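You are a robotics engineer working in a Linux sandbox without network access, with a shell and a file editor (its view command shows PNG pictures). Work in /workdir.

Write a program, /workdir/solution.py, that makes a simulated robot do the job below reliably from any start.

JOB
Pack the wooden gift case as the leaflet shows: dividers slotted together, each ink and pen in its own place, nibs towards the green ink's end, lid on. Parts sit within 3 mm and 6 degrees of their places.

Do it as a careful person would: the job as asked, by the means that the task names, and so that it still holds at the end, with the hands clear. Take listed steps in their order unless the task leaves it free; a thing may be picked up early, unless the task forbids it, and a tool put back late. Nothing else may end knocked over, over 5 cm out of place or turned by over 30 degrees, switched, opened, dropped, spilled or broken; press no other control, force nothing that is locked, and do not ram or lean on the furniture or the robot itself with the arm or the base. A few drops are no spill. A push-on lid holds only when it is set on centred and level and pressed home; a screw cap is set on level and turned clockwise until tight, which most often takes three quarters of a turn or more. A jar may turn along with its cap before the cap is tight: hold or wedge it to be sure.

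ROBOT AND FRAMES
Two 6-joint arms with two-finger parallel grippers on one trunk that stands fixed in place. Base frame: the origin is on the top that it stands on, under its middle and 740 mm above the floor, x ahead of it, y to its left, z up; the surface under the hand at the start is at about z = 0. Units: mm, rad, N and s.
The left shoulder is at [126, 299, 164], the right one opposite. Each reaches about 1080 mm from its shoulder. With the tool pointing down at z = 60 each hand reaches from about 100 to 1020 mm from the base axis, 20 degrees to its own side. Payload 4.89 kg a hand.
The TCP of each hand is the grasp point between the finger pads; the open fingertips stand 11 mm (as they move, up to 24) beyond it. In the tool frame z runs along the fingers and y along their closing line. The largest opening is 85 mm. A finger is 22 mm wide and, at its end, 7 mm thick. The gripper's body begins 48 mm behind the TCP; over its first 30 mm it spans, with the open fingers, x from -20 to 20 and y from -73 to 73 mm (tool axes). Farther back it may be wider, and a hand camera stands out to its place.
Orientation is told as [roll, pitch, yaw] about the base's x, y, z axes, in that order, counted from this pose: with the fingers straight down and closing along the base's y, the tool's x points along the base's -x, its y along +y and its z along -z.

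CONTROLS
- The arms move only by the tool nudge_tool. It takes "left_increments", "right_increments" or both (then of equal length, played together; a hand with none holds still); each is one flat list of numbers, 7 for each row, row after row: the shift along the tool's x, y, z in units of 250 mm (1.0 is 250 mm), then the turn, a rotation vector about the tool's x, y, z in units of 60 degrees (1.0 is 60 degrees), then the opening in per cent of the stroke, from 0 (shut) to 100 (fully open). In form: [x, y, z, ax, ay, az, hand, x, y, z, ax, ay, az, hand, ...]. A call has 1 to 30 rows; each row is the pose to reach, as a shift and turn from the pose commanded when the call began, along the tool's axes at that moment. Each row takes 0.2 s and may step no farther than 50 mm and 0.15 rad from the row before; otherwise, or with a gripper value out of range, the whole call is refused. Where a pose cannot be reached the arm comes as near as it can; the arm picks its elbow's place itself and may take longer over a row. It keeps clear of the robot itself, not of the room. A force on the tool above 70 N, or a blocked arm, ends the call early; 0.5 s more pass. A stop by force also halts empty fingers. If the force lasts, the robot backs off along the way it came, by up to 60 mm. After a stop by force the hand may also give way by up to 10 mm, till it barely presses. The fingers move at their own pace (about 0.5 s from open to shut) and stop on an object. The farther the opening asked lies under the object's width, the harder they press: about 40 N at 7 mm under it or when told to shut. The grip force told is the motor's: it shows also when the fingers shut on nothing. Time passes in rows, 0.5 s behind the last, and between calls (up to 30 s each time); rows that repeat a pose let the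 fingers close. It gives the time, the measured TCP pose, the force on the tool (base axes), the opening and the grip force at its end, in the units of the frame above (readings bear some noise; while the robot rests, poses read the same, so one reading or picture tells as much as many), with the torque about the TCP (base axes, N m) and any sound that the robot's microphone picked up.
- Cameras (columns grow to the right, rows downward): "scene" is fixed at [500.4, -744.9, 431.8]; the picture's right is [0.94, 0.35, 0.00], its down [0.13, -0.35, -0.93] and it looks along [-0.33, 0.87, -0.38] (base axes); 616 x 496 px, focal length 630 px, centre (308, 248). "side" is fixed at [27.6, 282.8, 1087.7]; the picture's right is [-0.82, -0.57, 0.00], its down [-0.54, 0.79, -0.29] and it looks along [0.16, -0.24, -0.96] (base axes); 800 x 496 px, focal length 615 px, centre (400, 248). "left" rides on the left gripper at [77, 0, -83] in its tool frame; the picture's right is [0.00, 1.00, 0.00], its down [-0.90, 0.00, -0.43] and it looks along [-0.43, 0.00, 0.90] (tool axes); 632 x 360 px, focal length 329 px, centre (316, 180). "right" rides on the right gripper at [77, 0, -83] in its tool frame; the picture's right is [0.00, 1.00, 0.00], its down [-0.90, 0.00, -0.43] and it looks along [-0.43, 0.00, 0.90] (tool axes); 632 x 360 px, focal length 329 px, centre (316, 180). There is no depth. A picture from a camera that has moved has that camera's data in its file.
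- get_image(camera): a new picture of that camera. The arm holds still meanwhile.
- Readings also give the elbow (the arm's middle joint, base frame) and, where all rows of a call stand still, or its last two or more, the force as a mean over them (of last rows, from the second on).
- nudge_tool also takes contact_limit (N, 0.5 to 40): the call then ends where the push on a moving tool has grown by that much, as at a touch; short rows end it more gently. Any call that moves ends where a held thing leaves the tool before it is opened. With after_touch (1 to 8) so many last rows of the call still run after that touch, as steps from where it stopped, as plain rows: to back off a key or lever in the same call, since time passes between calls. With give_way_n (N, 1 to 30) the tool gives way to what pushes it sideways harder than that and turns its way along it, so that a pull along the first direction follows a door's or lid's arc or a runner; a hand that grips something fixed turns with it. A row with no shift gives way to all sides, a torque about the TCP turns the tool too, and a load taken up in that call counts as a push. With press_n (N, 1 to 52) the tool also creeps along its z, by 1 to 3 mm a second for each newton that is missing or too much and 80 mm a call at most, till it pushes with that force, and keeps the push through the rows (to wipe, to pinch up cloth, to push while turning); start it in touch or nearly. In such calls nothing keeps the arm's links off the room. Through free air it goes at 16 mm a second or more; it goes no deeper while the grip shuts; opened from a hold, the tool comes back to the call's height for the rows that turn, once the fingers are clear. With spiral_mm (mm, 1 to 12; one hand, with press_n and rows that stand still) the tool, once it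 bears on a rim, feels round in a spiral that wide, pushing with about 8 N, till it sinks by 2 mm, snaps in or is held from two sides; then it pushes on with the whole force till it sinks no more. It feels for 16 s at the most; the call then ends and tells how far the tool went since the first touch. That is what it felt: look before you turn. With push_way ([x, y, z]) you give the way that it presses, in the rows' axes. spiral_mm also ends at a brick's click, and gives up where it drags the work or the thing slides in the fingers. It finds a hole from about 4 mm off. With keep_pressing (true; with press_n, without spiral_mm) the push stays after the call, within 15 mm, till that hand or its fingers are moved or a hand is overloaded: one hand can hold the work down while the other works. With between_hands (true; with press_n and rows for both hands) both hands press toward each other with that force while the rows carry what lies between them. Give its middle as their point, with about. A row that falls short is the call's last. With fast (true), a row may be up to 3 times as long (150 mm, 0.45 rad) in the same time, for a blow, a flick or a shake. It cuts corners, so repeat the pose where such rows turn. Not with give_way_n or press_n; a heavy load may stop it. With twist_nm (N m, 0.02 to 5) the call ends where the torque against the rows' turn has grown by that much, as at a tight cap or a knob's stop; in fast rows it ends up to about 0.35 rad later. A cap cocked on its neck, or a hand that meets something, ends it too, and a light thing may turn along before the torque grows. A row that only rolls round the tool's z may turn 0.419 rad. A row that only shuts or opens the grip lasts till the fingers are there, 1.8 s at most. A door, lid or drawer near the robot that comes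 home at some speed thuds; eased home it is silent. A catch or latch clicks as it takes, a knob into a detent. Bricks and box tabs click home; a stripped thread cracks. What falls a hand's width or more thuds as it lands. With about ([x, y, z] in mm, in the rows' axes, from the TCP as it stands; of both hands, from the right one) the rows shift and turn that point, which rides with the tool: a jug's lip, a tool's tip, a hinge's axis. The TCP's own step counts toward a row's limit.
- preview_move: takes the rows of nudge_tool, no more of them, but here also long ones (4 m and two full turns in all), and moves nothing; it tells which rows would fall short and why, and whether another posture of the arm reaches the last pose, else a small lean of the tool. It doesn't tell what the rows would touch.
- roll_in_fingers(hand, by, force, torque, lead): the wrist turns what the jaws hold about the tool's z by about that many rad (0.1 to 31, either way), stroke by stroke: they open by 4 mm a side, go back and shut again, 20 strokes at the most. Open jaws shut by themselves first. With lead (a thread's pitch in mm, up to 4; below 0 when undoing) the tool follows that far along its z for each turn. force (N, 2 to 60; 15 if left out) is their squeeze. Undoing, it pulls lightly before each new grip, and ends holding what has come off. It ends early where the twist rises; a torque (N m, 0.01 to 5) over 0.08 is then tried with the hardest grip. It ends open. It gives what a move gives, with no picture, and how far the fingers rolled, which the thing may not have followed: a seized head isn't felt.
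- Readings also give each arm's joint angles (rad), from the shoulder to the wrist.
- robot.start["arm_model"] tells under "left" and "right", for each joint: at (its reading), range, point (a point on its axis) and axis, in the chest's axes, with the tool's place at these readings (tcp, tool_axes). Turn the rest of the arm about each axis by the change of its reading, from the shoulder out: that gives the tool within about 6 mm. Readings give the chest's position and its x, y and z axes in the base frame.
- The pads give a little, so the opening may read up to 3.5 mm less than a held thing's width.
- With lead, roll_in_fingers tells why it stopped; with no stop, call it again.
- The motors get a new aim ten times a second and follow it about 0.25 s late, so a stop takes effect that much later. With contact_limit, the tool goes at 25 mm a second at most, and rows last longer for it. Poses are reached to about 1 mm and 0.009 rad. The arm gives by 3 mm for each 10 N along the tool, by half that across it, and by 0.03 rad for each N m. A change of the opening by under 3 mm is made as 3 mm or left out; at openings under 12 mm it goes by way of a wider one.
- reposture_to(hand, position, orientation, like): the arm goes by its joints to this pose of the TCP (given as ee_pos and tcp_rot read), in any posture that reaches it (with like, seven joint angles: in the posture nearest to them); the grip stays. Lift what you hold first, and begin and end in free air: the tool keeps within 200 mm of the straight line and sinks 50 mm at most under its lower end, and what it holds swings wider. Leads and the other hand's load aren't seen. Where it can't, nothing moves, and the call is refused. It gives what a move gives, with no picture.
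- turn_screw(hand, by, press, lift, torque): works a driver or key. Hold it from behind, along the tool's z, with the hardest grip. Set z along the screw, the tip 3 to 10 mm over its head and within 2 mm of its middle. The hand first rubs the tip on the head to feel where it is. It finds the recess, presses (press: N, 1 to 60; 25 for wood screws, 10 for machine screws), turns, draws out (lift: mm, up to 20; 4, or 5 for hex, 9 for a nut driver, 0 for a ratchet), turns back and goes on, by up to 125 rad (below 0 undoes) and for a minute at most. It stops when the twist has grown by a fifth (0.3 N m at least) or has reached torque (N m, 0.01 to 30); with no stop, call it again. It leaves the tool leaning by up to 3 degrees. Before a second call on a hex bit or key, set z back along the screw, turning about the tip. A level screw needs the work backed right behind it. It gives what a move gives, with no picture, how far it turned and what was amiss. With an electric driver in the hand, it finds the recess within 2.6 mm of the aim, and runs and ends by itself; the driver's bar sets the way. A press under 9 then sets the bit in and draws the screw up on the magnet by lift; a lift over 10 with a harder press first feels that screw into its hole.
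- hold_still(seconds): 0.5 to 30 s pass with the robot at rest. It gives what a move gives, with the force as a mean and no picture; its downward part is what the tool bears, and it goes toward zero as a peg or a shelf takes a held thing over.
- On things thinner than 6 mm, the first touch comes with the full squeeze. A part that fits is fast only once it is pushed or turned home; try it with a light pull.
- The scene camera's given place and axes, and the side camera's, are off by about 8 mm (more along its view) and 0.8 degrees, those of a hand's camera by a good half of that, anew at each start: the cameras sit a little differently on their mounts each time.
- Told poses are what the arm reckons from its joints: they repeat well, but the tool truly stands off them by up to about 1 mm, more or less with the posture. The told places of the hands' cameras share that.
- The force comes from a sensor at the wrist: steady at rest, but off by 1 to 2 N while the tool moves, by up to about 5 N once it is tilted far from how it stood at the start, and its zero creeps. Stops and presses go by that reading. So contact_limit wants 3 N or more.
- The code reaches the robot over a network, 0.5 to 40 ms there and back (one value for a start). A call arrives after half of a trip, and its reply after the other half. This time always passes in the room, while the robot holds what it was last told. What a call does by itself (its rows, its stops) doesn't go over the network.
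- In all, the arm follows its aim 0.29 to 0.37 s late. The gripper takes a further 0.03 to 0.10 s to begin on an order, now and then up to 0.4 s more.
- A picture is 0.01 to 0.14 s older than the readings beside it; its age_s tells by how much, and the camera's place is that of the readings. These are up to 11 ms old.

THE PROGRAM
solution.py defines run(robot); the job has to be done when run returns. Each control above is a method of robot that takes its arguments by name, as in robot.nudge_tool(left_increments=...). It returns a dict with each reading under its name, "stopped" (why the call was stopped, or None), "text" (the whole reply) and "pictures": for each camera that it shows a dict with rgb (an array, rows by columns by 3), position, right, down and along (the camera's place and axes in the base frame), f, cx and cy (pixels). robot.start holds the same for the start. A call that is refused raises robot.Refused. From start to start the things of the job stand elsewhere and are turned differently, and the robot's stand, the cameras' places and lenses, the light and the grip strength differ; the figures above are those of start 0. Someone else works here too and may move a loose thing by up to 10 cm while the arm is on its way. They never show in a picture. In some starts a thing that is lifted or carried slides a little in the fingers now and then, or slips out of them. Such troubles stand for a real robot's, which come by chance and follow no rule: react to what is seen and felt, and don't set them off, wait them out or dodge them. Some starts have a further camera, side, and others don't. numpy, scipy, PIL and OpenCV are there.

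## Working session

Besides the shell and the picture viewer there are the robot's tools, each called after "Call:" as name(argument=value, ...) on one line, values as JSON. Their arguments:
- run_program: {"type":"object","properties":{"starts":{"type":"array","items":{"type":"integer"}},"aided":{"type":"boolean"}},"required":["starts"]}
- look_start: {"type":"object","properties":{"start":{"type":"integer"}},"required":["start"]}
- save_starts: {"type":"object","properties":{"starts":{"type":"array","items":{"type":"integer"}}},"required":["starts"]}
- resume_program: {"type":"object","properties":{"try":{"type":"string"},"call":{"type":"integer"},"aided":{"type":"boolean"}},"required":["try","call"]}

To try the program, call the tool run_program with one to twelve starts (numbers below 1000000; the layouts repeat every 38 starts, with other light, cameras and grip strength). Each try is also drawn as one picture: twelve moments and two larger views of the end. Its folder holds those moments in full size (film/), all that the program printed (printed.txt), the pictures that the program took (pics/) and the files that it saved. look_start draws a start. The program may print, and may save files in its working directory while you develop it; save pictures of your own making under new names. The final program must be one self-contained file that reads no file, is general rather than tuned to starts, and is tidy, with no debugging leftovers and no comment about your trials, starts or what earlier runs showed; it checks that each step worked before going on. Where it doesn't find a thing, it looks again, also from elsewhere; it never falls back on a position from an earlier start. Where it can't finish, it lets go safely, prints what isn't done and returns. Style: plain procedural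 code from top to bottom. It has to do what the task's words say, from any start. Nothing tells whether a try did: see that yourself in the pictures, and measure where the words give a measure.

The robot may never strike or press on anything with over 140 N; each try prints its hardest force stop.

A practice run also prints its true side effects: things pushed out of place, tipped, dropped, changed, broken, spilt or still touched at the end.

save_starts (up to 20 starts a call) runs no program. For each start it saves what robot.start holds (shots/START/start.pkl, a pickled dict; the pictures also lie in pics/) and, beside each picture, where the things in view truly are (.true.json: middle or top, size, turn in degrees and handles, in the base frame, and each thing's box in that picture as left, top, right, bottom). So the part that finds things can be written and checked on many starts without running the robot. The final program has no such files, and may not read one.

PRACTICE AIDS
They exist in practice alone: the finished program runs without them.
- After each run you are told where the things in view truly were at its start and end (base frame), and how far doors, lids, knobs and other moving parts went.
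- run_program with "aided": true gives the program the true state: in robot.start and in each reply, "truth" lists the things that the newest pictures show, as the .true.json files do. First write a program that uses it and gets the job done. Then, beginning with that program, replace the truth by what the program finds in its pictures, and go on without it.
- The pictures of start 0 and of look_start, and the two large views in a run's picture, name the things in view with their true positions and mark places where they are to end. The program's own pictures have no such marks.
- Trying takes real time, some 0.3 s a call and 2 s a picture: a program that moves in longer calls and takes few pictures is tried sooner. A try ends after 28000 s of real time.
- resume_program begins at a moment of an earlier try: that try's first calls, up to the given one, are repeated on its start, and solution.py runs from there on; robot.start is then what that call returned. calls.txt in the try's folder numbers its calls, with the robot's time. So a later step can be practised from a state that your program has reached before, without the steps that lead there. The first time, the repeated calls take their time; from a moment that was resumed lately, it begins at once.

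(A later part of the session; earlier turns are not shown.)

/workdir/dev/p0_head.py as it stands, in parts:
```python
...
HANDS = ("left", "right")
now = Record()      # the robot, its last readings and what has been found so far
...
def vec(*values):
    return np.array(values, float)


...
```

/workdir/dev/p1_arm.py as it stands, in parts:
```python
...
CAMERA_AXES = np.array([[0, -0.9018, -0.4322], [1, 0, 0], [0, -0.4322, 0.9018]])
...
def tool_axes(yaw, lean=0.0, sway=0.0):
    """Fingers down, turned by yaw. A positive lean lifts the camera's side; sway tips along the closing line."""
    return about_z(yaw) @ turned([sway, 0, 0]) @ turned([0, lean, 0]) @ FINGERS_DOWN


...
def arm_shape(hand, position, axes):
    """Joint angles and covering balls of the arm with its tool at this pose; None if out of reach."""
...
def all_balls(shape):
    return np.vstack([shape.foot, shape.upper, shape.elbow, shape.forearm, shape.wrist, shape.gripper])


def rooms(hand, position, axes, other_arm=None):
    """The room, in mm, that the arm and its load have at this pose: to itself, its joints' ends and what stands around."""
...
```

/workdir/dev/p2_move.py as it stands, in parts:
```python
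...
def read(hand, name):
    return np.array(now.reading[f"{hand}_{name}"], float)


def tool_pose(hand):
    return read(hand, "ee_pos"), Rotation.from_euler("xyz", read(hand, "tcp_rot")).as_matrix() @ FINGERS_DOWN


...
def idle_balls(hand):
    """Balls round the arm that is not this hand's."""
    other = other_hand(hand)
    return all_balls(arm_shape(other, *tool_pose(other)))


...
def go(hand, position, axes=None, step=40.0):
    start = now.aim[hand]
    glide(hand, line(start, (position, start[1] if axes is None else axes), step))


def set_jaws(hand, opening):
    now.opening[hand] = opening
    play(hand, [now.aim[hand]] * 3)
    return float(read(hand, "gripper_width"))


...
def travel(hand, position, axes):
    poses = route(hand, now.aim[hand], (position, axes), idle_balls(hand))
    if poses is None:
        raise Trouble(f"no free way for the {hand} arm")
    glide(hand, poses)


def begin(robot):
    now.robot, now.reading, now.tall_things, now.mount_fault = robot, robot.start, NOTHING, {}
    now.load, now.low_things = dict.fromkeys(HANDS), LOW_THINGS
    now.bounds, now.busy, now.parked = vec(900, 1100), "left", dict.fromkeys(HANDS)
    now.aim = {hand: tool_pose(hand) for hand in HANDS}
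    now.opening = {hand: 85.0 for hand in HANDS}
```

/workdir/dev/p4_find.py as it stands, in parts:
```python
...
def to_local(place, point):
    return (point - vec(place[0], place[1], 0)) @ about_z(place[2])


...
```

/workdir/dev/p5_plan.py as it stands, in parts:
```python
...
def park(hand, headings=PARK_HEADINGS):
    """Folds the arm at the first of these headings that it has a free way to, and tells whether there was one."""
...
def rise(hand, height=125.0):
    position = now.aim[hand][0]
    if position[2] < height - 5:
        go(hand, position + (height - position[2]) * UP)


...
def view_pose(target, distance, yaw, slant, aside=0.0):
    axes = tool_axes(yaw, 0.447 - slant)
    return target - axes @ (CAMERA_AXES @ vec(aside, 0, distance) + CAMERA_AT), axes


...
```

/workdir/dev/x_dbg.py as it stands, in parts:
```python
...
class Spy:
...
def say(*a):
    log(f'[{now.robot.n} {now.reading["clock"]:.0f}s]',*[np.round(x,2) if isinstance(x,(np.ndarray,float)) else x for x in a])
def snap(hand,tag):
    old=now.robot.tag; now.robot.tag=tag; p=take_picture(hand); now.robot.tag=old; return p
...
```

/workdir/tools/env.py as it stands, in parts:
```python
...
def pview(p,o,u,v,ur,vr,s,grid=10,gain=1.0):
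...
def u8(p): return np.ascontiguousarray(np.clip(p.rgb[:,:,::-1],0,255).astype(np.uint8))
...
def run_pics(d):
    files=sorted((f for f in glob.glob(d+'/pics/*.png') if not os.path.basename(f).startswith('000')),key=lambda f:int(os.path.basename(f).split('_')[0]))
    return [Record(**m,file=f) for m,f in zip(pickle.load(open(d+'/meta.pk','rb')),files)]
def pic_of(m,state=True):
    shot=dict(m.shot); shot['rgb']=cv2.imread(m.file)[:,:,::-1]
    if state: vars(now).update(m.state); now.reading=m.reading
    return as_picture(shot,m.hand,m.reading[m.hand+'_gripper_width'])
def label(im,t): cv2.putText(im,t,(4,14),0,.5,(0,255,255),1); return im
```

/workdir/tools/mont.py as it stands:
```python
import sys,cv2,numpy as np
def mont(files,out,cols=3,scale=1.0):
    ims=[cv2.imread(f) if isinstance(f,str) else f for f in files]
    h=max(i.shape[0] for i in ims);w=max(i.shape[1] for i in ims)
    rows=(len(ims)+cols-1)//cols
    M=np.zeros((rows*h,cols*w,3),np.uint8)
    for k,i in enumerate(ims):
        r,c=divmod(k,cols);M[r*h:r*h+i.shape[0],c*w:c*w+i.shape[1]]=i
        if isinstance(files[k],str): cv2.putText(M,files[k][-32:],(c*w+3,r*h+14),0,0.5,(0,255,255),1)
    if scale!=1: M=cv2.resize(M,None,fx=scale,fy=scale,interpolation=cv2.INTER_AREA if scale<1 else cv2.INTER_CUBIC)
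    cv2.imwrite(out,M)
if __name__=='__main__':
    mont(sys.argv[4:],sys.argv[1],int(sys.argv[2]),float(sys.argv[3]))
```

```bash
cd /workdir && cat dev/p7_task.py dev/x_dbg.py dev/x_t3.py dev/x_r.py; cat build.sh; cat tools/env.py
```

```text
# ---------------------------------------------------------------- handling

SHELF, DIVIDER_HEIGHT = 34.5, 29.0      # the top of the dividers in the case, and their own height
LEANS = (0, 0.15, -0.15, 0.3, -0.3, 0.45, -0.45, 0.6, -0.6)


def shifted(frame, along=0.0, across=0.0, up=0.0):
    return frame[0] + frame[1] @ vec(along, across, up), frame[1]


def hover(hand, pose, opening):
    rise(hand)
    now.opening[hand] = opening
    travel(hand, *raised(pose, HOVER))


def pick_up(plan, frame, width, shape):
    """Grips the item that has this frame and lifts it. Gives its frame as the hand sees it."""
    hand, pose = plan.hand, tool_for(plan.held, frame)
    go(hand, *raised(pose, 20))
    if feel_way(hand, [pose], 4, 6) > 2:
        raise Trouble("the fingers met something on their way down")
    if abs(set_jaws(hand, 0) - width) > 3.5:
        set_jaws(hand, width + 16)
        raise Trouble("the fingers did not get hold of it")
    held = held_as(hand, frame)[0] * [1, 0, 1], plan.held[1]
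    now.load[hand], now.taken_from = moved_balls(shape, held), now.aim[hand]
    glide(hand, line(pose, raised(pose, 12), 4) + line(raised(pose, 12), raised(pose, HOVER), 22))
    return held


def let_go(hand, opening):
    now.load[hand] = None
    set_jaws(hand, opening)
    pose = now.aim[hand]
    glide(hand, line(pose, raised(pose, 24), 8) + line(raised(pose, 24), raised(pose, HOVER)))


def check_case(hand, hide):
    """Measures the case anew from where the hand is, or from higher up if too little of it shows from there."""
    fit = fit_box([hide(take_picture(hand))], CASE, now.case, (5, 3, 2, 2))
    say("case", to_local(now.case, np.append(fit.place[:2], 0))[:2], 1000 * (fit.place[2] - now.case[2]), fit.share, fit.cover)
    if fit.share > 0.8 and fit.cover > 0.2:
        now.case = fit.place
    else:
        now.case, _ = look_for(hand, CASE, now.case, hide)


def level_on_liner(hand, held, seat, across):
    """Sets a divider down on one side of the liner. That levels it and tells how deep it hangs in the fingers."""
    middle = (seat[0] - np.append(now.case[:2], 0)) @ seat[1][:, 1]
    poses = [tool_for(held, shifted(seat, 0, side * across - middle, LINER_TOP + DIVIDER_HEIGHT - SHELF)) for side in (-1, 1)]
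    pose = max(poses, key=lambda pose: min(clearance(hand, *pose, idle_balls(hand)), 10) - np.linalg.norm(pose[0] - seat[0]) / 50)
    travel(hand, *raised(pose, 30))
    short = feel_way(hand, [raised(pose, -6)], 2.5, 8) - 6
    held = held_as(hand, raised(frame_of(hand, held), -short))[0], held[1]
    go(hand, *raised(now.aim[hand], 20), step=7)
    say("touch", short)
    if short < -4:
        raise Trouble("the divider did not touch the liner")
    return held


def slide_in(hand, held, seat, half):
    """Lowers a divider into its grooves, dips its near end and draws that against the wall, so that the far end clears."""
    corner = vec(-half, 0, -DIVIDER_HEIGHT)

    def pose(inward, height, tilt):
        axes = seat[1] @ turned([0, -tilt, 0])
        return tool_for(held, (seat[0] + seat[1] @ (corner + [inward, 0, height]) - axes @ corner, axes))

    go(hand, *pose(1.2, 34, 0))
    feel_way(hand, [pose(1.2, 26.5, 0), pose(1.4, 20, 0.036), pose(-1.4, 20, 0.036), pose(-2.4, 15, 0.036), pose(-2.4, 10, 0),
                    pose(-2.4, -2.5, 0)], 1.3, 10)
    return frame_of(hand, held)[0][2] - seat[0][2]


def set_divider(kind, slot, x, y, yaw):
    half, across = (89.5, 76) if kind == "long" else (77.5, 88)
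    grips = [(10 * abs(lean), grip(72 - half, -9, -19, lean)) for lean in LEANS]
    sources = [frame_at(now.rack, 0, slot, RACKED_TOP, turn) for turn in (0, np.pi)]

    def seats():
        return [frame_at(now.case, x, y, SHELF, yaw + turn) for turn in (0, np.pi)]

    def hide(picture):
        return without(picture, vec(-half - 5, -4, -DIVIDER_HEIGHT), vec(half + 5, 4, 2), frame_of(hand, held))

    plan = plan_move(grips, sources, seats())
    hand, source = plan.hand, sources[plan.source]
    pose = tool_for(plan.held, source)
    turn, lean, _ = tool_angles(pose[1])
    say(kind, slot, hand, plan.heading, plan.cost, lean)
    now.opening[hand] = 26
    picture = look_at(hand, shifted(source, 45 - half)[0], 175, 0.35 - max(lean, -0.2) / 2, turn + ROUND_ABOUT)
    end = None if picture is None else divider_end(picture, source, half, 6)
    say("end", end)
    if end is None:
        raise Trouble("it is not where it was seen before")
    hover(hand, pose, 26)
    held = pick_up(plan, shifted(source, end), 4, balls(vec(-half + 10, 0, -15), vec(half - 10, 0, -15), 12, 9))
    travel(hand, *raised(tool_for(held, seats()[plan.goal]), HOVER))
    check_case(hand, hide)
    for _ in range(3):
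        held = level_on_liner(hand, held, seats()[plan.goal], across)
        travel(hand, *raised(tool_for(held, seats()[plan.goal]), 48))
        check_case(hand, hide)
        short = slide_in(hand, held, seats()[plan.goal], half)
        say("short", short)
        if short < 2:
            break
        go(hand, *raised(now.aim[hand], 60), step=6)
    else:
        raise Trouble("the divider does not go in")
    let_go(hand, 16)
    check_case(hand, lambda picture: picture)


def pen_views(hand, frame):
    """Two pictures of a pen that has about this frame, with its length across them."""
    across = np.arctan2(frame[1][1, 1], frame[1][0, 1])
    yaws = across + vec(0, np.pi, 0.4, -0.4, np.pi + 0.4, np.pi - 0.4)
    pictures = [look_at(hand, frame[0], distance, slant, sorted(yaws, key=lambda yaw: np.cos(yaw - tool_angles(now.aim[hand][1])[0]) < 0))
                for distance, slant in ((165, 0.05), (200, 0.25))]
    return [picture for picture in pictures if picture is not None]


def set_pen(across, y):
    hand = best_viewer(np.append(now.rest[:2], 23), 170, ["left"])
    middle = frame_at(now.rest, 0, across, 23)
    now.opening[hand] = 85
    pictures = pen_views(hand, middle)
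    marks = [find_pen(pictures, vec(*middle[0][:2], now.rest[2] + turn), 23, vec(45, 9), np.radians(np.arange(-9, 9.1, 0.5))) for turn in (0, np.pi)]
    mark, place = max(marks, key=lambda found: found[0])
    say("pen", marks[0][0], marks[1][0], place)
    source = frame_at(place, z=23)
    grips = [(10 * abs(lean) + cost, grip(along, 0, -13, lean, yaw)) for lean in LEANS[:3] for yaw in (0, np.pi)
             for cost, along in ((0, 22), (0.5, 16), (4, -16)) if abs(to_local(now.rest, shifted(source, along)[0])[0]) < 29]

    def seat():
        return frame_at(now.case, 0, y, 31.5)

    plan = plan_move(grips, [source], [seat()])
    hand = plan.hand
    say(hand, plan.heading, plan.cost, plan.held[0])
    hover(hand, tool_for(plan.held, source), 26)
    held = pick_up(plan, source, 8, balls(vec(-75, 0, 0), vec(75, 0, 0), 6, 12))
    say("width", read(hand, "gripper_width"))
    travel(hand, *raised(tool_for(held, seat()), HOVER))
    check_case(hand, lambda picture: without(picture, vec(-84, -8, -15), vec(84, 8, 7), frame_of(hand, held)))
    pose = tool_for(held, seat())
    go(hand, *raised(pose, 22))
    short = feel_way(hand, [raised(pose, -2.5)], 1.2, 3.5) - 2.5
    say("short", short)
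    now.load[hand] = None
    let_go(hand, 16)
    now.opening[hand] = 85
    pictures = pen_views(hand, seat())
    now.case = fit_box(pictures, CASE, now.case).place
    mark, place = find_pen(pictures, vec(*seat()[0][:2], now.case[2]), 31, vec(10, 5), np.radians(np.arange(-4, 4.1, 0.5)))
    say("pen in case", mark, to_local(now.case, np.append(place[:2], 0))[:2], place[2] - now.case[2])


def set_ink(ink, x, y):
    spins = np.radians(np.arange(0, 360, 20))
    grips = [(10 * abs(lean), grip(0, -6, -14, lean)) for lean in LEANS]
    sources = [(now.inks[ink], about_z(spin)) for spin in spins]

    def seats():
        return [frame_at(now.case, x, y, 5.5 + CAP_TOP, spin) for spin in spins]

    plan = plan_move(grips, sources, seats())
    hand, source = plan.hand, sources[plan.source]
    say(ink, hand, plan.heading, plan.cost, tool_angles(plan.held[1].T)[1])
    hover(hand, tool_for(plan.held, source), 44)
    for height in (HOVER, 22):
        go(hand, *raised(tool_for(plan.held, source), height))
        if ink not in note_inks([take_picture(hand)]) or np.linalg.norm(now.inks[ink] - source[0]) > 12:
            raise Trouble("it is not where it was seen before")
        source = now.inks[ink], source[1]
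    held = pick_up(plan, source, 21.5, balls(vec(0, 0, -35), vec(0, 0, -20), 19, 2))
    travel(hand, *raised(tool_for(held, seats()[plan.goal]), HOVER))
    check_case(hand, lambda picture: without(picture, vec(-22, -22, -64), vec(22, 22, 0), frame_of(hand, held)))
    pose = tool_for(held, seats()[plan.goal])
    go(hand, *raised(pose, 44))
    short = feel_way(hand, [raised(pose, -2.5)], 2.0, 6) - 2.5
    say("short", short)
    if short > 15:
        raise Trouble("it does not go into its place")
    let_go(hand, 34)
    picture = take_picture(hand)
    cap = fit_cap(picture, seats()[0][0], 5)
    say("cap", None if cap is None else to_local(now.case, cap.middle) - [x, y, 0])


def set_lid():
    grips = [(10 * abs(lean) + abs(wrap(yaw, np.pi / 2)), grip(0, -7, -16, lean, yaw)) for lean in LEANS[:5] for yaw in np.radians([0, 45, 90, 135])]

    def sources():
        return [frame_at(now.lid, z=52, yaw=turn) for turn in (0, np.pi)]

    def seats():
        return [frame_at(now.case, z=52 + CASE.top, yaw=turn) for turn in (0, np.pi)]

    plan = plan_move(grips, sources(), seats())
    hand = plan.hand
    now.opening[hand] = 44
    now.case, _ = look_for(hand, CASE, now.case, yaw=tool_angles(tool_for(plan.held, seats()[plan.goal])[1])[0])
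    now.lid, _ = look_for(hand, LID, now.lid, yaw=tool_angles(tool_for(plan.held, sources()[plan.source])[1])[0])
    say("lid", hand, plan.heading, plan.cost, tool_angles(plan.held[1].T))
    hover(hand, tool_for(plan.held, sources()[plan.source]), 44)
    fit = fit_box([take_picture(hand)], LID, now.lid, (6, 3, 2, 2))
    say("lid", fit.place - now.lid, fit.share, fit.cover)
    if fit.share < 0.6:
        raise Trouble("it is not where it was seen before")
    rim = [vec(-80, -68, -35), vec(80, -68, -35), vec(80, 68, -35), vec(-80, 68, -35)]
    held = pick_up(plan, sources()[plan.source], 22, np.vstack([balls(rim[k - 1], rim[k], 18, 7) for k in range(4)]))
    pose = tool_for(held, seats()[plan.goal])
    travel(hand, *raised(pose, HOVER - 25))
    snap(hand, "lid over")
    go(hand, *raised(pose, 24))
    short = feel_way(hand, [raised(pose, -2.5)], 1.2, 10) - 2.5
    say("short", short)
    short = feel_way(hand, [raised(pose, -12)], 1.0, 20) - 12
    say("short", short, now.reading["text"][:300])
    let_go(hand, 40)
    look_at(hand, seats()[0][0], 250)

import pickle, time, json
def log(*a):
    with open('log.txt','a') as f: print(*a,file=f)
class Spy:
    def __init__(s, robot):
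        s.r=robot; s.start=robot.start; s.Refused=robot.Refused; s.n=0; s.meta=[]; s.truth={}; s.tag=''; s.loud=False; s.hold=None
        s.note(robot.start)
    def note(s,r):
        t=r.get('truth')
        if t:
            s.last=t['things'] if isinstance(t,dict) else t
    def watch(s,r,h):
        if not r.get('truth'): return
        if r[h+'_gripper_force']<10: s.hold=None; return
        P=np.array(r[h+'_ee_pos']); R=Rotation.from_euler("xyz",r[h+'_tcp_rot']).as_matrix()@FINGERS_DOWN
        c=[k for k in s.last if 'case' not in k['name'] and 'centre' in k and (s.hold is None or k['name']==s.hold[0])]
        if not c: return
        k=min(c,key=lambda k:np.linalg.norm(np.array(k['centre'])-P)); o=(np.array(k['centre'])-P)@R
        if s.hold is None:
            if np.linalg.norm(o)<45: s.hold=(k['name'],o)
        elif np.linalg.norm(o-s.hold[1])>2.0:
            log(f"  SLID #{s.n} {k['name']} {np.round(o-s.hold[1],1)} tilt {k['tilt']} z {P[2]:.0f} w {r[h+'_gripper_width']}"); s.hold=(k['name'],o)
    def __getattr__(s,name):
        def call(**k):
            s.n+=1
            r=getattr(s.r,name)(**k); s.note(r)
            if name=='nudge_tool': s.watch(r,'left' if 'left_increments' in k else 'right')
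            if name=='nudge_tool' and 'out of reach' in r['text']: log('REACH',s.n,r['text'][:700].replace('\n',' '))
            if name=='get_image':
                import copy
                state={a:copy.deepcopy(b) for a,b in vars(now).items() if a not in('robot','reading','pictures')}
                s.meta.append(dict(n=s.n,hand=k['camera'],tag=s.tag,reading={a:b for a,b in now.reading.items() if a not in('pictures','truth')},
                                   state=state,truth=getattr(s,'last',None),shot={a:b for a,b in r['pictures'][k['camera']].items() if a!='rgb'}))
                pickle.dump(s.meta,open('meta.pk','wb'))
            elif name=='nudge_tool' and (s.loud or r['stopped'] and 'as was asked' not in r['stopped'] or r.get('sound')):
                h='left' if 'left_increments' in k else 'right'
                log(f"  #{s.n} {h[0]} p{np.round(r[h+'_ee_pos'],1)} F{np.round(r[h+'_force'],1)} M{np.round(r[h+'_moment'],2)} w{r[h+'_gripper_width']} g{r[h+'_gripper_force']} {(r['stopped'] or '')[:90]} {r.get('sound') or ''}")
            return r
        return call
def say(*a):
    log(f'[{now.robot.n} {now.reading["clock"]:.0f}s]',*[np.round(x,2) if isinstance(x,(np.ndarray,float)) else x for x in a])
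def snap(hand,tag):
    old=now.robot.tag; now.robot.tag=tag; p=take_picture(hand); now.robot.tag=old; return p
def restore(robot,d,n):
    robot=Spy(robot); m=[m for m in pickle.load(open(f'/workdir/runs/{d}/meta.pk','rb')) if m['n']<=n][-1]
    vars(now).update(m['state']); now.robot=robot; now.reading=m['reading'] if m['n']==n else robot.start; robot.n=n
    if m['n']!=n: now.aim={h:tool_pose(h) for h in HANDS}
    return robot,m
def run(robot):
    robot=Spy(robot); begin(robot)
    survey(); say('case',now.case,'rack',now.rack,'rest',now.rest,'lid',now.lid,now.slots,{k:v[:2].round(1).tolist() for k,v in now.inks.items()})
    jobs=[(set_divider,'long',s,0,y,0) for s,y in zip(now.slots['long'],(32,-32))]
    jobs+=[(set_divider,'notched',s,x,0,np.pi/2) for s,x in zip(now.slots['notched'],(0,44,-44))]
    near=np.sign(to_local(now.rest,np.append(now.rack[:2],0))[1])
    jobs+=[(set_pen,22*near,12.5),(set_pen,-22*near,-12.5)]
    jobs+=[(set_ink,ink,(-66,-22,22,66)[k%4],54 if k<4 else -54) for k,ink in enumerate(INK_HUES)]
    jobs+=[(set_lid,)]
    for job in jobs:
        for k in range(3):
            try:
                robot.tag=job[0].__name__; job[0](*job[1:]); break
            except Trouble as t:
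                say('TROUBLE',t); hand=now.busy
                if 'slipped' in str(t):
                    set_jaws(hand,85); robot.tag='dropped'; look_at(hand,now.lost_at*[1,1,0],260); say('DROP',job,now.lost_at,[(k['name'],k['centre'],k['tilt'],k['yaw']) for k in robot.last if k['tilt']>3 and 'pen' not in k['name'] or 'pen' in k['name'] and job[0] is set_pen or str(job[1:2])[2:-3] in k['name'] and job[0] is set_ink])
                    if job[0] is set_divider: return
                    break
                if now.load[hand] is not None:
                    rise(hand,140); travel(hand,*raised(now.taken_from,HOVER)); go(hand,*raised(now.taken_from,30)); say('back',feel_way(hand,[raised(now.taken_from,-2)],2,10)); let_go(hand,read(hand,'gripper_width')+14)
    for h in HANDS: park(h)
def run(robot):
    robot,m=restore(robot,'012_start2',101); robot.loud=True; hand='left'; half=89.5
    now.case=fit_box([snap(hand,'a')],CASE,now.case,(5,3,2,2)).place
    P,R=now.aim[hand]
    held=(now.load[hand][4,:3]-[0,0,15],grip(0,0,0,0)[1]); held=(now.load[hand][4,:3]-held[1]@vec(0,0,-15),held[1])
    seat=min([frame_at(now.case,0,y,SHELF,t) for y in(32,-32) for t in (0,np.pi)],key=lambda f:np.linalg.norm(tool_for(held,f)[0]-P))
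    say(held[0],tool_for(held,seat)[0]-P,now.case)
    corner = vec(-half, 0, -DIVIDER_HEIGHT)
    def pose(inward, height, tilt):
        axes = seat[1] @ turned([0, -tilt, 0])
        return tool_for(held, (seat[0] + seat[1] @ (corner + [inward, 0, height]) - axes @ corner, axes))
    go(hand,*pose(1.2,34,0)); snap(hand,'b')
    for w in [pose(1.2,30,0),pose(1.2,28,0),pose(1.2, 26.5, 0), pose(1.3, 23, 0.018),pose(1.4, 20, 0.036), pose(-1.4, 20, 0.036), pose(-2.4, 15, 0.036)]:
        s=feel_way(hand,[w],1.3,10); P,R=tool_pose(hand)
        say(s,(P-w[0])@seat[1],1000*turn_between(w[1],R)); p=snap(hand,'c'); f=fit_box([p],CASE,now.case,(5,3,2,2)); say('case',to_local(now.case,np.append(f.place[:2],0)),1000*(f.place[2]-now.case[2]))
        if s>2: break
#!/bin/sh
cat dev/p[0-9]*.py dev/x_dbg.py dev/${1:-x_t3}.py > solution.py && python3 -m py_compile solution.py
import sys,pickle,glob,json,os
sys.path.insert(0,'/workdir/tools')
for f in sorted(glob.glob('/workdir/dev/p[0-9]*.py')): exec(compile(open(f).read(),f,'exec'))
now.mount_fault={}; now.tall_things=NOTHING; now.load=dict.fromkeys(HANDS); now.low_things=58; now.bounds=vec(900,1100)
from mont import mont
def load(f,hand=None):
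    p,r=pickle.load(open(f,'rb'))[:2]
    if hand is None:
        hand=min(HANDS,key=lambda h:np.linalg.norm(np.array(r[h+'_ee_pos'])-p['position']))
    q=as_picture(p,hand,r[hand+'_gripper_width']); q.reading=r; q.name=os.path.basename(f); return q
def pview(p,o,u,v,ur,vr,s,grid=10,gain=1.0):
    U,V=np.meshgrid(np.arange(ur[0],ur[1],1/s),np.arange(vr[1],vr[0],-1/s))
    X=np.array(o,float)+U[...,None]*np.array(u,float)+V[...,None]*np.array(v,float)
    q=project(p,X).astype(np.float32)
    im=np.clip(cv2.remap(p.rgb[:,:,::-1].copy(),q[...,0],q[...,1],cv2.INTER_CUBIC),0,255)
    im=(255*(im/255.)**(1/gain)).astype(np.uint8)
    if grid:
        ov=im.copy(); T=[]
        for a in np.arange(np.ceil(ur[0]/grid)*grid,ur[1],grid):
            x=int(round((a-ur[0])*s)); cv2.line(ov,(x,0),(x,im.shape[0]),(0,255,0),1); T.append((f'{a:g}',(x+2,10)))
        for a in np.arange(np.ceil(vr[0]/grid)*grid,vr[1],grid):
            y=int(round((vr[1]-a)*s)); cv2.line(ov,(0,y),(im.shape[1],y),(0,255,0),1); T.append((f'{a:g}',(2,y-2)))
        im=cv2.addWeighted(im,.75,ov,.25,0)
        for t,o in T: cv2.putText(im,t,o,0,.35,(0,255,255),1)
    return im
def u8(p): return np.ascontiguousarray(np.clip(p.rgb[:,:,::-1],0,255).astype(np.uint8))
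def draw(im,p,pts,col,fault=None,s=1):
    for q in project(p,np.asarray(pts),fault): cv2.circle(im,(int(round((q[0]+.5)*s-.5)),int(round((q[1]+.5)*s-.5))),1,col,-1)
    return im
def run_pics(d):
    files=sorted((f for f in glob.glob(d+'/pics/*.png') if not os.path.basename(f).startswith('000')),key=lambda f:int(os.path.basename(f).split('_')[0]))
    return [Record(**m,file=f) for m,f in zip(pickle.load(open(d+'/meta.pk','rb')),files)]
def pic_of(m,state=True):
    shot=dict(m.shot); shot['rgb']=cv2.imread(m.file)[:,:,::-1]
    if state: vars(now).update(m.state); now.reading=m.reading
    return as_picture(shot,m.hand,m.reading[m.hand+'_gripper_width'])
def label(im,t): cv2.putText(im,t,(4,14),0,.5,(0,255,255),1); return im
```

```bash
cd /workdir && cat > /tmp/a.py <<'E'
exec(open('tools/env.py').read())
M=run_pics('runs/013_start2')
for k in M[-1].truth: print(k['name'],k.get('centre'),k.get('yaw'),k.get('tilt'))
mont([label(u8(pic_of(m)),str(m.n)) for m in (M[0],M[-3],M[-2],M[-1])],'/tmp/m.png',2)
E
python3 /tmp/a.py; ls runs/013_start2
```

```text
wooden gift case [297.0, 145.0, 18.0] 90.0 0
long divider [329.0, 146.0, 40.0] 90.0 1
long divider [265.0, 145.0, 20.0] 90.0 0
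notched divider [195.0, 350.0, 19.0] -90.0 0
notched divider [235.0, 350.0, 19.0] -90.0 0
notched divider [275.0, 350.0, 19.0] -90.0 0
small red ink bottle [172.0, -19.0, 26.0] 157.0 0
small orange ink bottle [144.0, -292.0, 26.0] -21.0 0
small yellow ink bottle [274.0, -386.0, 26.0] 59.0 0
small green ink bottle [421.0, -22.0, 26.0] -167.0 0
small teal ink bottle [165.0, -141.0, 26.0] -6.0 0
small blue ink bottle [53.0, 85.0, 26.0] 7.0 0
small purple ink bottle [323.0, -22.0, 26.0] -46.0 0
small pink ink bottle [152.0, 111.0, 26.0] 13.0 0
blue gift pen [418.0, 390.0, 23.0] -90.0 89
red gift pen [462.0, 390.0, 23.0] -90.0 89
calls.txt
film
film.png
log.txt
meta.pk
pics
printed.txt
solution.py
```

View /tmp/m.png

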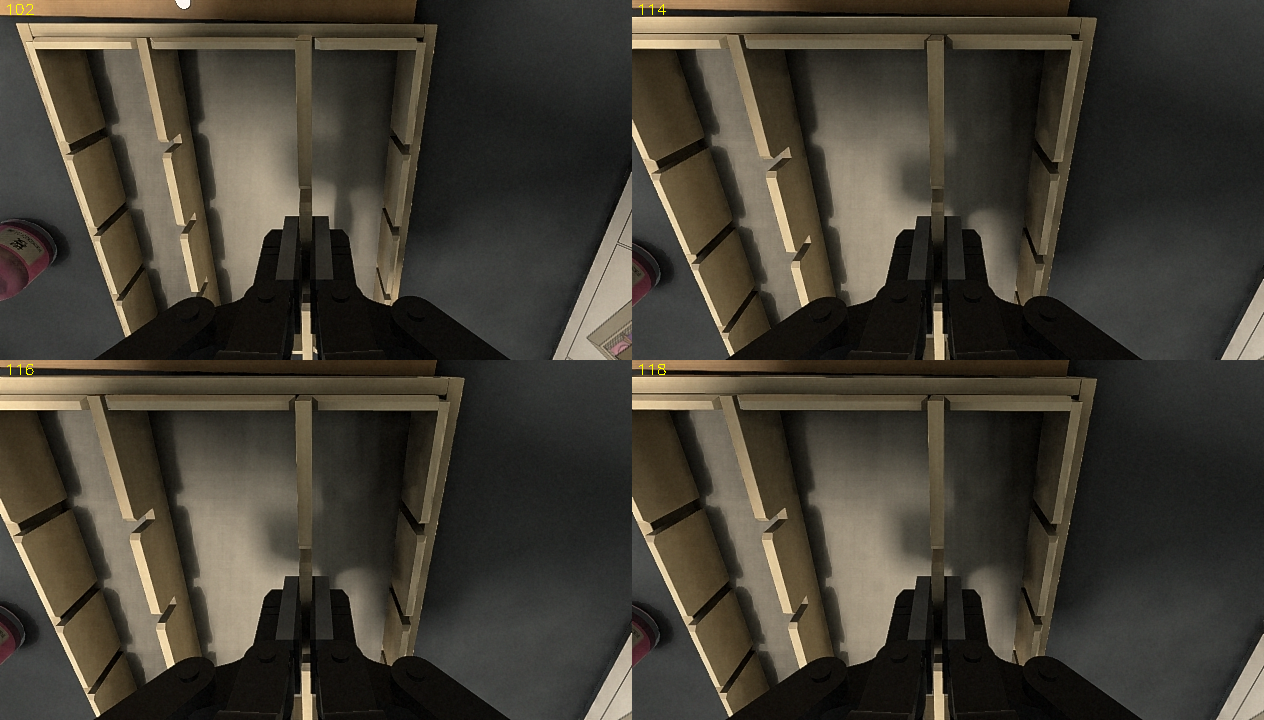

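```bash
cd /workdir && cat > /tmp/a.py <<'E'
exec(open('tools/env.py').read())
for s in (2,4,5,7,8):
    M=run_pics(f'runs/012_start{s}')
    print('start',s)
    last=None
    for m in M:
        T={k['name']:k for k in m.truth}
        if 'wooden gift case' not in T or m.tag not in('set_pen','set_ink','set_lid'): continue
        c=m.state['case']
        out=[]
        for n in('blue gift pen','red gift pen'):
            if n in T:
                l=to_local(c,np.array(T[n]['centre']))
                out.append(np.round(l,1).tolist() if abs(l[1])<30 else None)
            else: out.append('-')
        key=[T[n]['centre'] if n in T else None for n in('blue gift pen','red gift pen')]
        if key!=last and '-' not in out[:1] and out[0] is not None: print(' ',m.n,m.tag,round(m.reading['clock']),out,np.round(c,2))
        last=key
E
python3 /tmp/a.py | cut -c1-150
```

```text
start 2
  247 set_pen 466 [[0.8, 12.0, 110.0], None] [285.97 145.17   1.57]
  249 set_pen 468 [[-22.2, -1.0, 158.0], None] [285.97 145.17   1.57]
  256 set_pen 483 [[0.1, 16.2, 30.0], None] [286.22 144.89   1.57]
  269 set_pen 506 [[0.2, 15.5, 30.0], [1.2, -12.5, 110.0]] [285.53 144.78   1.57]
  271 set_pen 508 [[0.2, 15.5, 30.0], [-22.8, 0.5, 159.0]] [285.53 144.78   1.57]
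  278 set_pen 523 [[-0.9, 11.0, 30.0], [-0.9, -16.0, 30.0]] [281.02 144.92   1.57]
start 4
  188 set_pen 350 [[0.1, 11.8, 109.0], None] [332.59  64.55   2.93]
  190 set_pen 352 [[-23.8, -0.6, 158.0], None] [332.59  64.55   2.93]
  197 set_pen 367 [[-0.0, 16.7, 30.0], None] [332.56  64.33   2.93]
  211 set_pen 401 [[-0.4, 11.3, 30.0], [1.4, -12.8, 110.0]] [330.81  59.18   2.94]
  213 set_pen 402 [[-0.4, 11.3, 30.0], [-22.6, -0.3, 158.0]] [330.81  59.18   2.94]
  221 set_pen 423 [[0.6, 12.6, 30.0], [0.1, -15.0, 30.0]] [331.08  59.27   2.94]
  347 set_ink 648 [[-0.9, 15.6, 30.0], [-0.2, -11.8, 30.0]] [331.36  62.49   2.93]
  384 set_lid 719 [[-0.6, 14.8, 30.0], [-1.1, -11.9, 30.0]] [331.5   62.58   2.93]
start 5
  207 set_pen 376 [[-1.5, 12.2, 110.0], None] [ 4.2833e+02  4.9770e+01 -1.0000e-02]
  209 set_pen 378 [[-24.3, -0.0, 160.0], None] [ 4.2833e+02  4.9770e+01 -1.0000e-02]
  216 set_pen 393 [[-1.0, 14.3, 30.0], None] [ 4.2781e+02  4.9680e+01 -1.0000e-02]
  230 set_pen 425 [[-0.9, 11.3, 30.0], [-1.8, -12.7, 110.0]] [427.86  52.73  -0.  ]
  232 set_pen 426 [[-0.9, 11.3, 30.0], [-24.9, 0.2, 159.0]] [427.86  52.73  -0.  ]
  238 set_pen 438 [[0.2, 10.2, 30.0], [-0.7, -15.8, 30.0]] [427.79  52.79  -0.  ]
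  398 set_ink 713 [[-0.8, 10.4, 30.0], [-0.6, -15.6, 30.0]] [ 4.287e+02  5.257e+01 -1.000e-02]
start 7
  208 set_pen 379 [[-0.5, 12.1, 109.0], None] [359.07 148.43   2.76]
  215 set_pen 393 [[-0.3, 16.2, 30.0], None] [359.81 148.14   2.76]
  227 set_pen 414 [[-0.0, 17.0, 30.0], [1.0, -12.7, 109.0]] [360.21 148.81   2.77]
  230 set_pen 417 [[-0.0, 17.0, 30.0], [-19.0, -0.2, 151.0]] [360.21 148.81   2.77]
  237 set_pen 432 [[-0.6, 12.6, 30.0], [-0.0, -16.2, 30.0]] [358.04 143.96   2.77]
  256 set_ink 461 [[-0.7, 16.2, 30.0], [-1.1, -13.0, 30.0]] [359.26 147.32   2.77]
start 8
  189 set_pen 352 [[-0.1, 12.2, 109.0], None] [226.15  41.05   1.99]
  191 set_pen 354 [[-23.7, 0.8, 159.0], None] [226.15  41.05   1.99]
  197 set_pen 368 [[-0.5, 15.8, 30.0], None] [226.25  40.84   1.99]
  210 set_pen 394 [[-0.8, 11.6, 30.0], [-0.8, -12.5, 109.0]] [222.26  39.56   2.  ]
  212 set_pen 395 [[-0.8, 11.6, 30.0], [-25.0, -0.5, 159.0]] [222.26  39.56   2.  ]
  219 set_pen 411 [[-0.7, 12.5, 30.0], [-0.1, -15.3, 30.0]] [222.05  39.82   2.  ]
  377 set_lid 687 [[-0.8, 15.7, 30.0], [-1.0, -11.6, 30.0]] [224.98  42.15   1.99]
```

```bash
cd /workdir && cat > /tmp/a.py <<'E'
exec(open('tools/env.py').read())
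for s in (4,7,8):
    M=run_pics(f'runs/012_start{s}')
    print('start',s)
    last=None
    for m,nx in zip(M,M[1:]):
        T={k['name']:k for k in m.truth}
        if 'wooden gift case' not in T or m.tag not in('set_pen','set_ink','set_lid'): continue
        key=[T[n]['centre'][:2] if n in T and T[n]['centre'][2]<33 and (T[n]['centre'][2]>28 or 'case' in n) else None for n in('wooden gift case','blue gift pen','red gift pen')]+[np.round(nx.state['case'][:2],0).tolist()]
        if key!=last and key[1] is not None: print(' ',m.n,m.hand[0],m.tag,key[:3],np.round(nx.state['case'],2))
        last=key
E
python3 /tmp/a.py | cut -c1-150
```

```text
start 4
  197 l set_pen [[331.0, 60.0], [329.0, 48.0], None] [332.56  64.33   2.93]
  200 l set_pen [[331.0, 60.0], [329.0, 48.0], None] [330.81  59.18   2.94]
  221 l set_pen [[331.0, 63.0], [328.0, 47.0], [334.0, 74.0]] [331.08  59.27   2.94]
  224 l set_pen [[331.0, 63.0], [328.0, 47.0], [334.0, 74.0]] [331.41  61.98   2.93]
  256 r set_ink [[331.0, 63.0], [328.0, 47.0], [334.0, 74.0]] [331.09  62.71   2.93]
  290 r set_ink [[331.0, 63.0], [328.0, 47.0], [334.0, 74.0]] [331.18  62.33   2.93]
  324 r set_ink [[331.0, 63.0], [328.0, 47.0], [334.0, 74.0]] [331.24  62.7    2.94]
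  341 r set_ink [[331.0, 63.0], [328.0, 47.0], [334.0, 74.0]] [331.36  62.49   2.93]
  347 r set_ink [[331.0, 63.0], [329.0, 47.0], [334.0, 74.0]] [331.36  62.49   2.93]
  367 r set_lid [[331.0, 63.0], [329.0, 47.0], [334.0, 74.0]] [331.5   62.58   2.93]
start 7
  215 l set_pen [[358.0, 144.0], [354.0, 133.0], None] [359.81 148.14   2.76]
  218 l set_pen [[358.0, 144.0], [354.0, 133.0], None] [360.21 148.81   2.77]
  230 l set_pen [[358.0, 144.0], [354.0, 133.0], None] [358.04 143.96   2.77]
  237 l set_pen [[359.0, 147.0], [354.0, 132.0], [364.0, 159.0]] [358.04 143.96   2.77]
  240 l set_pen [[359.0, 147.0], [354.0, 132.0], [364.0, 159.0]] [359.67 147.31   2.77]
  251 l set_ink [[359.0, 147.0], [354.0, 132.0], [364.0, 159.0]] [359.26 147.32   2.77]
  256 l set_ink [[359.0, 147.0], [354.0, 132.0], [365.0, 159.0]] [359.26 147.32   2.77]
  271 r set_ink [[359.0, 147.0], [354.0, 132.0], [365.0, 159.0]] [358.63 147.73   2.77]
  306 l set_ink [[359.0, 147.0], [354.0, 132.0], [365.0, 159.0]] [359.69 147.41   2.77]
  324 r set_ink [[359.0, 147.0], [354.0, 132.0], [365.0, 159.0]] [358.48 147.13   2.77]
  341 r set_ink [[359.0, 147.0], [354.0, 132.0], [365.0, 159.0]] [358.98 147.38   2.77]
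  378 l set_ink [[359.0, 147.0], [354.0, 132.0], [365.0, 159.0]] [359.9  147.     2.77]
  385 l set_lid [[359.0, 147.0], [354.0, 132.0], [365.0, 159.0]] [359.49 147.23   2.77]
start 8
  197 l set_pen [[222.0, 40.0], [212.0, 34.0], None] [226.25  40.84   1.99]
  200 l set_pen [[222.0, 40.0], [212.0, 34.0], None] [222.26  39.56   2.  ]
  219 l set_pen [[225.0, 42.0], [211.0, 34.0], [236.0, 46.0]] [222.05  39.82   2.  ]
  222 l set_pen [[225.0, 42.0], [211.0, 34.0], [236.0, 46.0]] [224.77  41.33   1.99]
  304 r set_ink [[225.0, 42.0], [211.0, 34.0], [236.0, 46.0]] [224.83  41.87   1.99]
```

```bash
cd /workdir && grep -h -A3 "width" runs/012_start*/log.txt | grep -v "^--" | cut -c1-100 | head -40; cat > /tmp/a.py <<'E'
exec(open('tools/env.py').read())
for yaw in (-1.57,1.57,0,3.14):
  for lean in (1.2,1.57,-1.2,-1.57):
    ax=tool_axes(yaw,lean); print(yaw,lean,ax[:,2].round(2),rooms('left',vec(450,50,250),ax).round(0))
E
python3 /tmp/a.py
```

```text
[244 460s] width 9.6
[247 466s] case [ 0.16 -0.21] -1.28 0.97 0.0
[251 474s] short -1.83
[259 485s] pen in case 0.1144859 [ 0.57 16.48] -0.04
[266 500s] width 9.6
[269 506s] case [0.79 1.58] 0.73 0.42 0.0
[273 514s] short -1.64
[281 525s] pen in case 0.123058714 [ -0.41 -11.7 ] 0.01
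REACH 356 clock: 661.3 left_ee_pos: [162.2, 743.6, 320.5] left_tcp_rot: [0.0, 0.0, 1.885] left_force
[356 661s] TROUBLE the left arm was stopped on its way (out of reach)
REACH 357 clock: 662.2 left_ee_pos: [162.2, 743.6, 320.4] left_tcp_rot: [-0.003, 0.0, 1.887] left_fo
[357 662s] TROUBLE the left arm was stopped on its way (out of reach)
REACH 358 clock: 663.1 left_ee_pos: [162.2, 743.6, 320.5] left_tcp_rot: [-0.003, 0.0, 1.887] left_fo
[358 663s] TROUBLE the left arm was stopped on its way (out of reach)
[359 669s] blue left 0.5 2.82 0.0
[371 690s] case [0.07 0.66] -2.37 1.0 0.46
left_gripper_width: 21.7
left_gripper_force: 35.2
left_joint angles: [0.504, -0.166, 0.0, 2.435, 2.271, 1.574, -1.068]
left_elbow: [-5.0, 447.8, 583.2]
[186 346s] width 10.0
[188 350s] case [0.77 0.02] 1.04 1.0 0.0
[192 359s] short -1.61
[200 370s] pen in case 0.13898951 [-0.84 11.33] -0.03
[209 397s] width 10.0
[211 401s] case [ 0.38 -0.14] 0.29 1.0 0.0
[215 409s] short -1.36
[224 426s] pen in case 0.10983861 [ -0.4 -11.3] 0.0
left_gripper_width: 34.4
left_gripper_force: 0.1
left_joint angles: [-0.496, -0.768, 0.0, 2.103, 1.339, 1.574, 0.003]
left_elbow: [-196.0, 272.9, 470.1]
[205 373s] width 10.1
[207 376s] case [-0.   -0.22] -0.16 1.0 0.0
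[211 385s] short -2.14
[219 396s] pen in case 0.11779607 [-0.8 10.5] 0.0
[228 421s] width 10.1
[230 425s] case [-0.12  0.21] -0.71 1.0 0.0
[234 431s] short 9.46
[241 441s] pen in case 0.098076425 [ -0.74 -13.74] 0.05
-1.57 1.2 [-0.    0.93 -0.36] [ 1.550e+02  1.300e+02 -4.000e+00  1.640e+02  1.470e+02  2.000e+02
  3.370e+02  4.929e+03  5.251e+03  4.081e+03]
-1.57 1.57 [-0.  1. -0.] [ 140.  130.  -32.  151.  134.  160.  302. 4929. 5230. 4081.]
-1.57 -1.2 [ 0.   -0.93 -0.36] [   6.   88.   47.  169.  152.  141.  378. 4929. 5211. 4081.]
-1.57 -1.57 [ 0. -1. -0.] [-101.  111.   46.  169.  152.  101.  378. 4929. 5171. 4081.]
1.57 1.2 [-0.   -0.93 -0.36] [   6.   88.   47.  169.  152.  200.  378. 4929. 5251. 4081.]
1.57 1.57 [-0. -1. -0.] [-101.  111.   46.  169.  152.  160.  378. 4929. 5232. 4081.]
1.57 -1.2 [ 0.    0.93 -0.36] [  74.  130.   38.  164.  147.  141.  337. 4929. 5209. 4081.]
1.57 -1.57 [ 0.  1. -0.] [ -27.  130.   22.  151.  134.  101.  302. 4929. 5169. 4081.]
0 1.2 [-0.93  0.   -0.36] [ 208.  130.   56.  178.  161.  200.  168. 4929. 5253. 4081.]
0 1.57 [-1.  0. -0.] [ 167.  130.   56.  178.  161.  160.  117. 4929. 5241. 4081.]
0 -1.2 [ 0.93  0.   -0.36] [ 143.   89.   35.  123.  182.  141.  484. 4929. 5195. 4081.]
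0 -1.57 [ 1.  0. -0.] [ 112.   99.    7.   84.  146.   40.  488. 4929. 5093. 4081.]
3.14 1.2 [ 0.93 -0.   -0.36] [  82.   89.   35.  123.  182.  143.  484. 4929. 5195. 4081.]
3.14 1.57 [ 1. -0. -0.] [ -27.   99.    8.   84.  146.   40.  488. 4929. 5093. 4081.]
3.14 -1.2 [-0.93  0.   -0.36] [  12.  130.   56.  178.  161.  141.  168. 4929. 5220. 4081.]
3.14 -1.57 [-1.  0. -0.] [ -27.  130.   56.  178.  161.  101.  117. 4929. 5178. 4081.]
```

```bash
cd /workdir && cat > dev/x_f.py <<'E'
def run(robot):
    robot=Spy(robot); begin(robot)
    for h in HANDS: rise(h,340)
    park('right'); now.parked['right']=None
    ax=tool_axes(-1.57,-1.15); P=vec(380,0,200)
    travel('left',P+[0,0,100],ax); go('left',P)
    for op in (10,16):
        set_jaws('left',op)
        t=P+10*ax[:,2]
        for d in (150,):
            pose=view_pose(t,d,1.57,0.42)
            say(rooms('right',*pose,idle_balls('right')),pose[0])
            if op==10:
                travel('right',pose[0]+[0,-120,60],pose[1]); go('right',pose[0])
            snap('right','f')
E
./build.sh x_f; cat > /tmp/a.py <<'E'
exec(open('tools/env.py').read())
ax=tool_axes(-1.57,-1.15); P=vec(380,0,200); print(ax.round(2), rooms('left',P,ax).round())
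L=all_balls(arm_shape('left',P,ax)); t=P+10*ax[:,2]
for yaw in (1.57,-1.57,0,3.14):
  for sl in (0,0.42,-0.42):
    pose=view_pose(t,150,yaw,sl); print(yaw,sl,pose[0].round(),(pose[1]@CAMERA_AXES[:,2]).round(2),rooms('right',*pose,L).round()[:8])
E
python3 /tmp/a.py
```

```text
[[-0.    1.    0.  ]
 [ 0.41  0.   -0.91]
 [-0.91  0.   -0.41]] [  33.   70.   48.  172.  155.   97.  448. 4929. 5160. 4081.]
1.57 0 [380.  24. 238.] [-0. -0. -1.] [278. 130.  54. 175. 171. 222. 434. -29.]
1.57 0.42 [380.   4. 248.] [ 0.    0.41 -0.91] [341. 128.  60. 203. 186. 238. 448.  10.]
1.57 -0.42 [380.  39. 220.] [-0.   -0.41 -0.91] [223. 130.  32. 138. 131. 189. 406. -82.]
-1.57 0 [380. -43. 238.] [-0.  0. -1.] [227. 106.  55. 180. 163. 222. 448.  55.]
-1.57 0.42 [380. -23. 248.] [ 0.   -0.41 -0.91] [259. 126.  60. 197. 180. 238. 448.  11.]
-1.57 -0.42 [380. -57. 220.] [-0.    0.41 -0.91] [109.  80.  50. 170. 153. 189. 448.  77.]
0 0 [414.  -9. 238.] [-0.  0. -1.] [302. 130.  58. 188. 171. 222. 334. -16.]
0 0.42 [394.  -9. 248.] [ 0.41  0.   -0.91] [338. 128.  60. 198. 181. 238. 454. -10.]
0 -0.42 [428.  -9. 220.] [-0.41  0.   -0.91] [266. 130.  56. 184. 167. 189. 234. -27.]
3.14 0 [346.  -9. 238.] [ 0. -0. -1.] [213. 111.  54. 180. 204. 222. 502. -16.]
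3.14 0.42 [366.  -9. 248.] [-0.41  0.   -0.91] [175. 126.  60. 202. 185. 238. 435. -10.]
3.14 -0.42 [332.  -9. 220.] [ 0.41 -0.   -0.91] [151.  92.  37. 102. 227. 189. 568. -27.]
```

Call:
run_program(starts=[4], aided=true)

```text
start 4: the program ran to its end; ended at 24 s after 11 calls; force stops 0; side effects: none; picture: runs/014_start4/film.png
truly, at the start (base frame, mm): wooden gift case middle [333.0, 62.0, 18.0], turned 168.0 degrees; long divider middle [365.0, 300.0, 19.0], turned -90.0 degrees; long divider middle [405.0, 300.0, 19.0], turned -90.0 degrees; notched divider middle [245.0, 300.0, 19.0], turned -90.0 degrees; notched divider middle [285.0, 300.0, 19.0], turned -90.0 degrees; notched divider middle [325.0, 300.0, 19.0], turned -90.0 degrees; small red ink bottle middle [159.0, -282.0, 26.0], turned 85.0 degrees; small orange ink bottle middle [236.0, -253.0, 26.0], turned -107.0 degrees; small yellow ink bottle middle [429.0, -415.0, 26.0], turned 67.0 degrees; small green ink bottle middle [318.0, -130.0, 26.0], turned -13.0 degrees; small teal ink bottle middle [229.0, -473.0, 26.0], turned -154.0 degrees; small blue ink bottle middle [153.0, -3.0, 26.0], turned 177.0 degrees; small purple ink bottle middle [475.0, -80.0, 26.0], turned -11.0 degrees; small pink ink bottle middle [235.0, -344.0, 26.0], turned -174.0 degrees; blue gift pen middle [468.0, 340.0, 23.0], turned -90.0 degrees; red gift pen middle [512.0, 340.0, 23.0], turned -90.0 degrees
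truly, at the end (base frame, mm): wooden gift case middle [333.0, 62.0, 18.0], turned 168.0 degrees; long divider middle [365.0, 300.0, 19.0], turned -90.0 degrees; long divider middle [405.0, 300.0, 19.0], turned -90.0 degrees; notched divider middle [245.0, 300.0, 19.0], turned -90.0 degrees; notched divider middle [285.0, 300.0, 19.0], turned -90.0 degrees; notched divider middle [325.0, 300.0, 19.0], turned -90.0 degrees; small red ink bottle middle [159.0, -282.0, 26.0], turned 85.0 degrees; small orange ink bottle middle [236.0, -253.0, 26.0], turned -107.0 degrees; small yellow ink bottle middle [429.0, -415.0, 26.0], turned 67.0 degrees; small green ink bottle middle [318.0, -130.0, 26.0], turned -13.0 degrees; small teal ink bottle middle [229.0, -473.0, 26.0], turned -154.0 degrees; small blue ink bottle middle [153.0, -3.0, 26.0], turned 177.0 degrees; small purple ink bottle middle [475.0, -80.0, 26.0], turned -11.0 degrees; small pink ink bottle middle [235.0, -344.0, 26.0], turned -174.0 degrees; blue gift pen middle [468.0, 340.0, 23.0], turned -90.0 degrees; red gift pen middle [512.0, 340.0, 23.0], turned -90.0 degrees
```

```bash
cd /workdir && cat > /tmp/a.py <<'E'
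exec(open('tools/env.py').read())
M=run_pics('runs/014_start4'); ims=[]
for m in M:
    p=pic_of(m); P,R=tool_pose('left'); print(read('left','gripper_width'))
    ims.append(pview(p,P-9*R[:,0],R[:,1],R[:,2],(-40,40),(-40,32),8,grid=5,gain=2.0))
mont(ims,'/tmp/m.png',2)
E
python3 /tmp/a.py
```

```text
10.0
16.1
```

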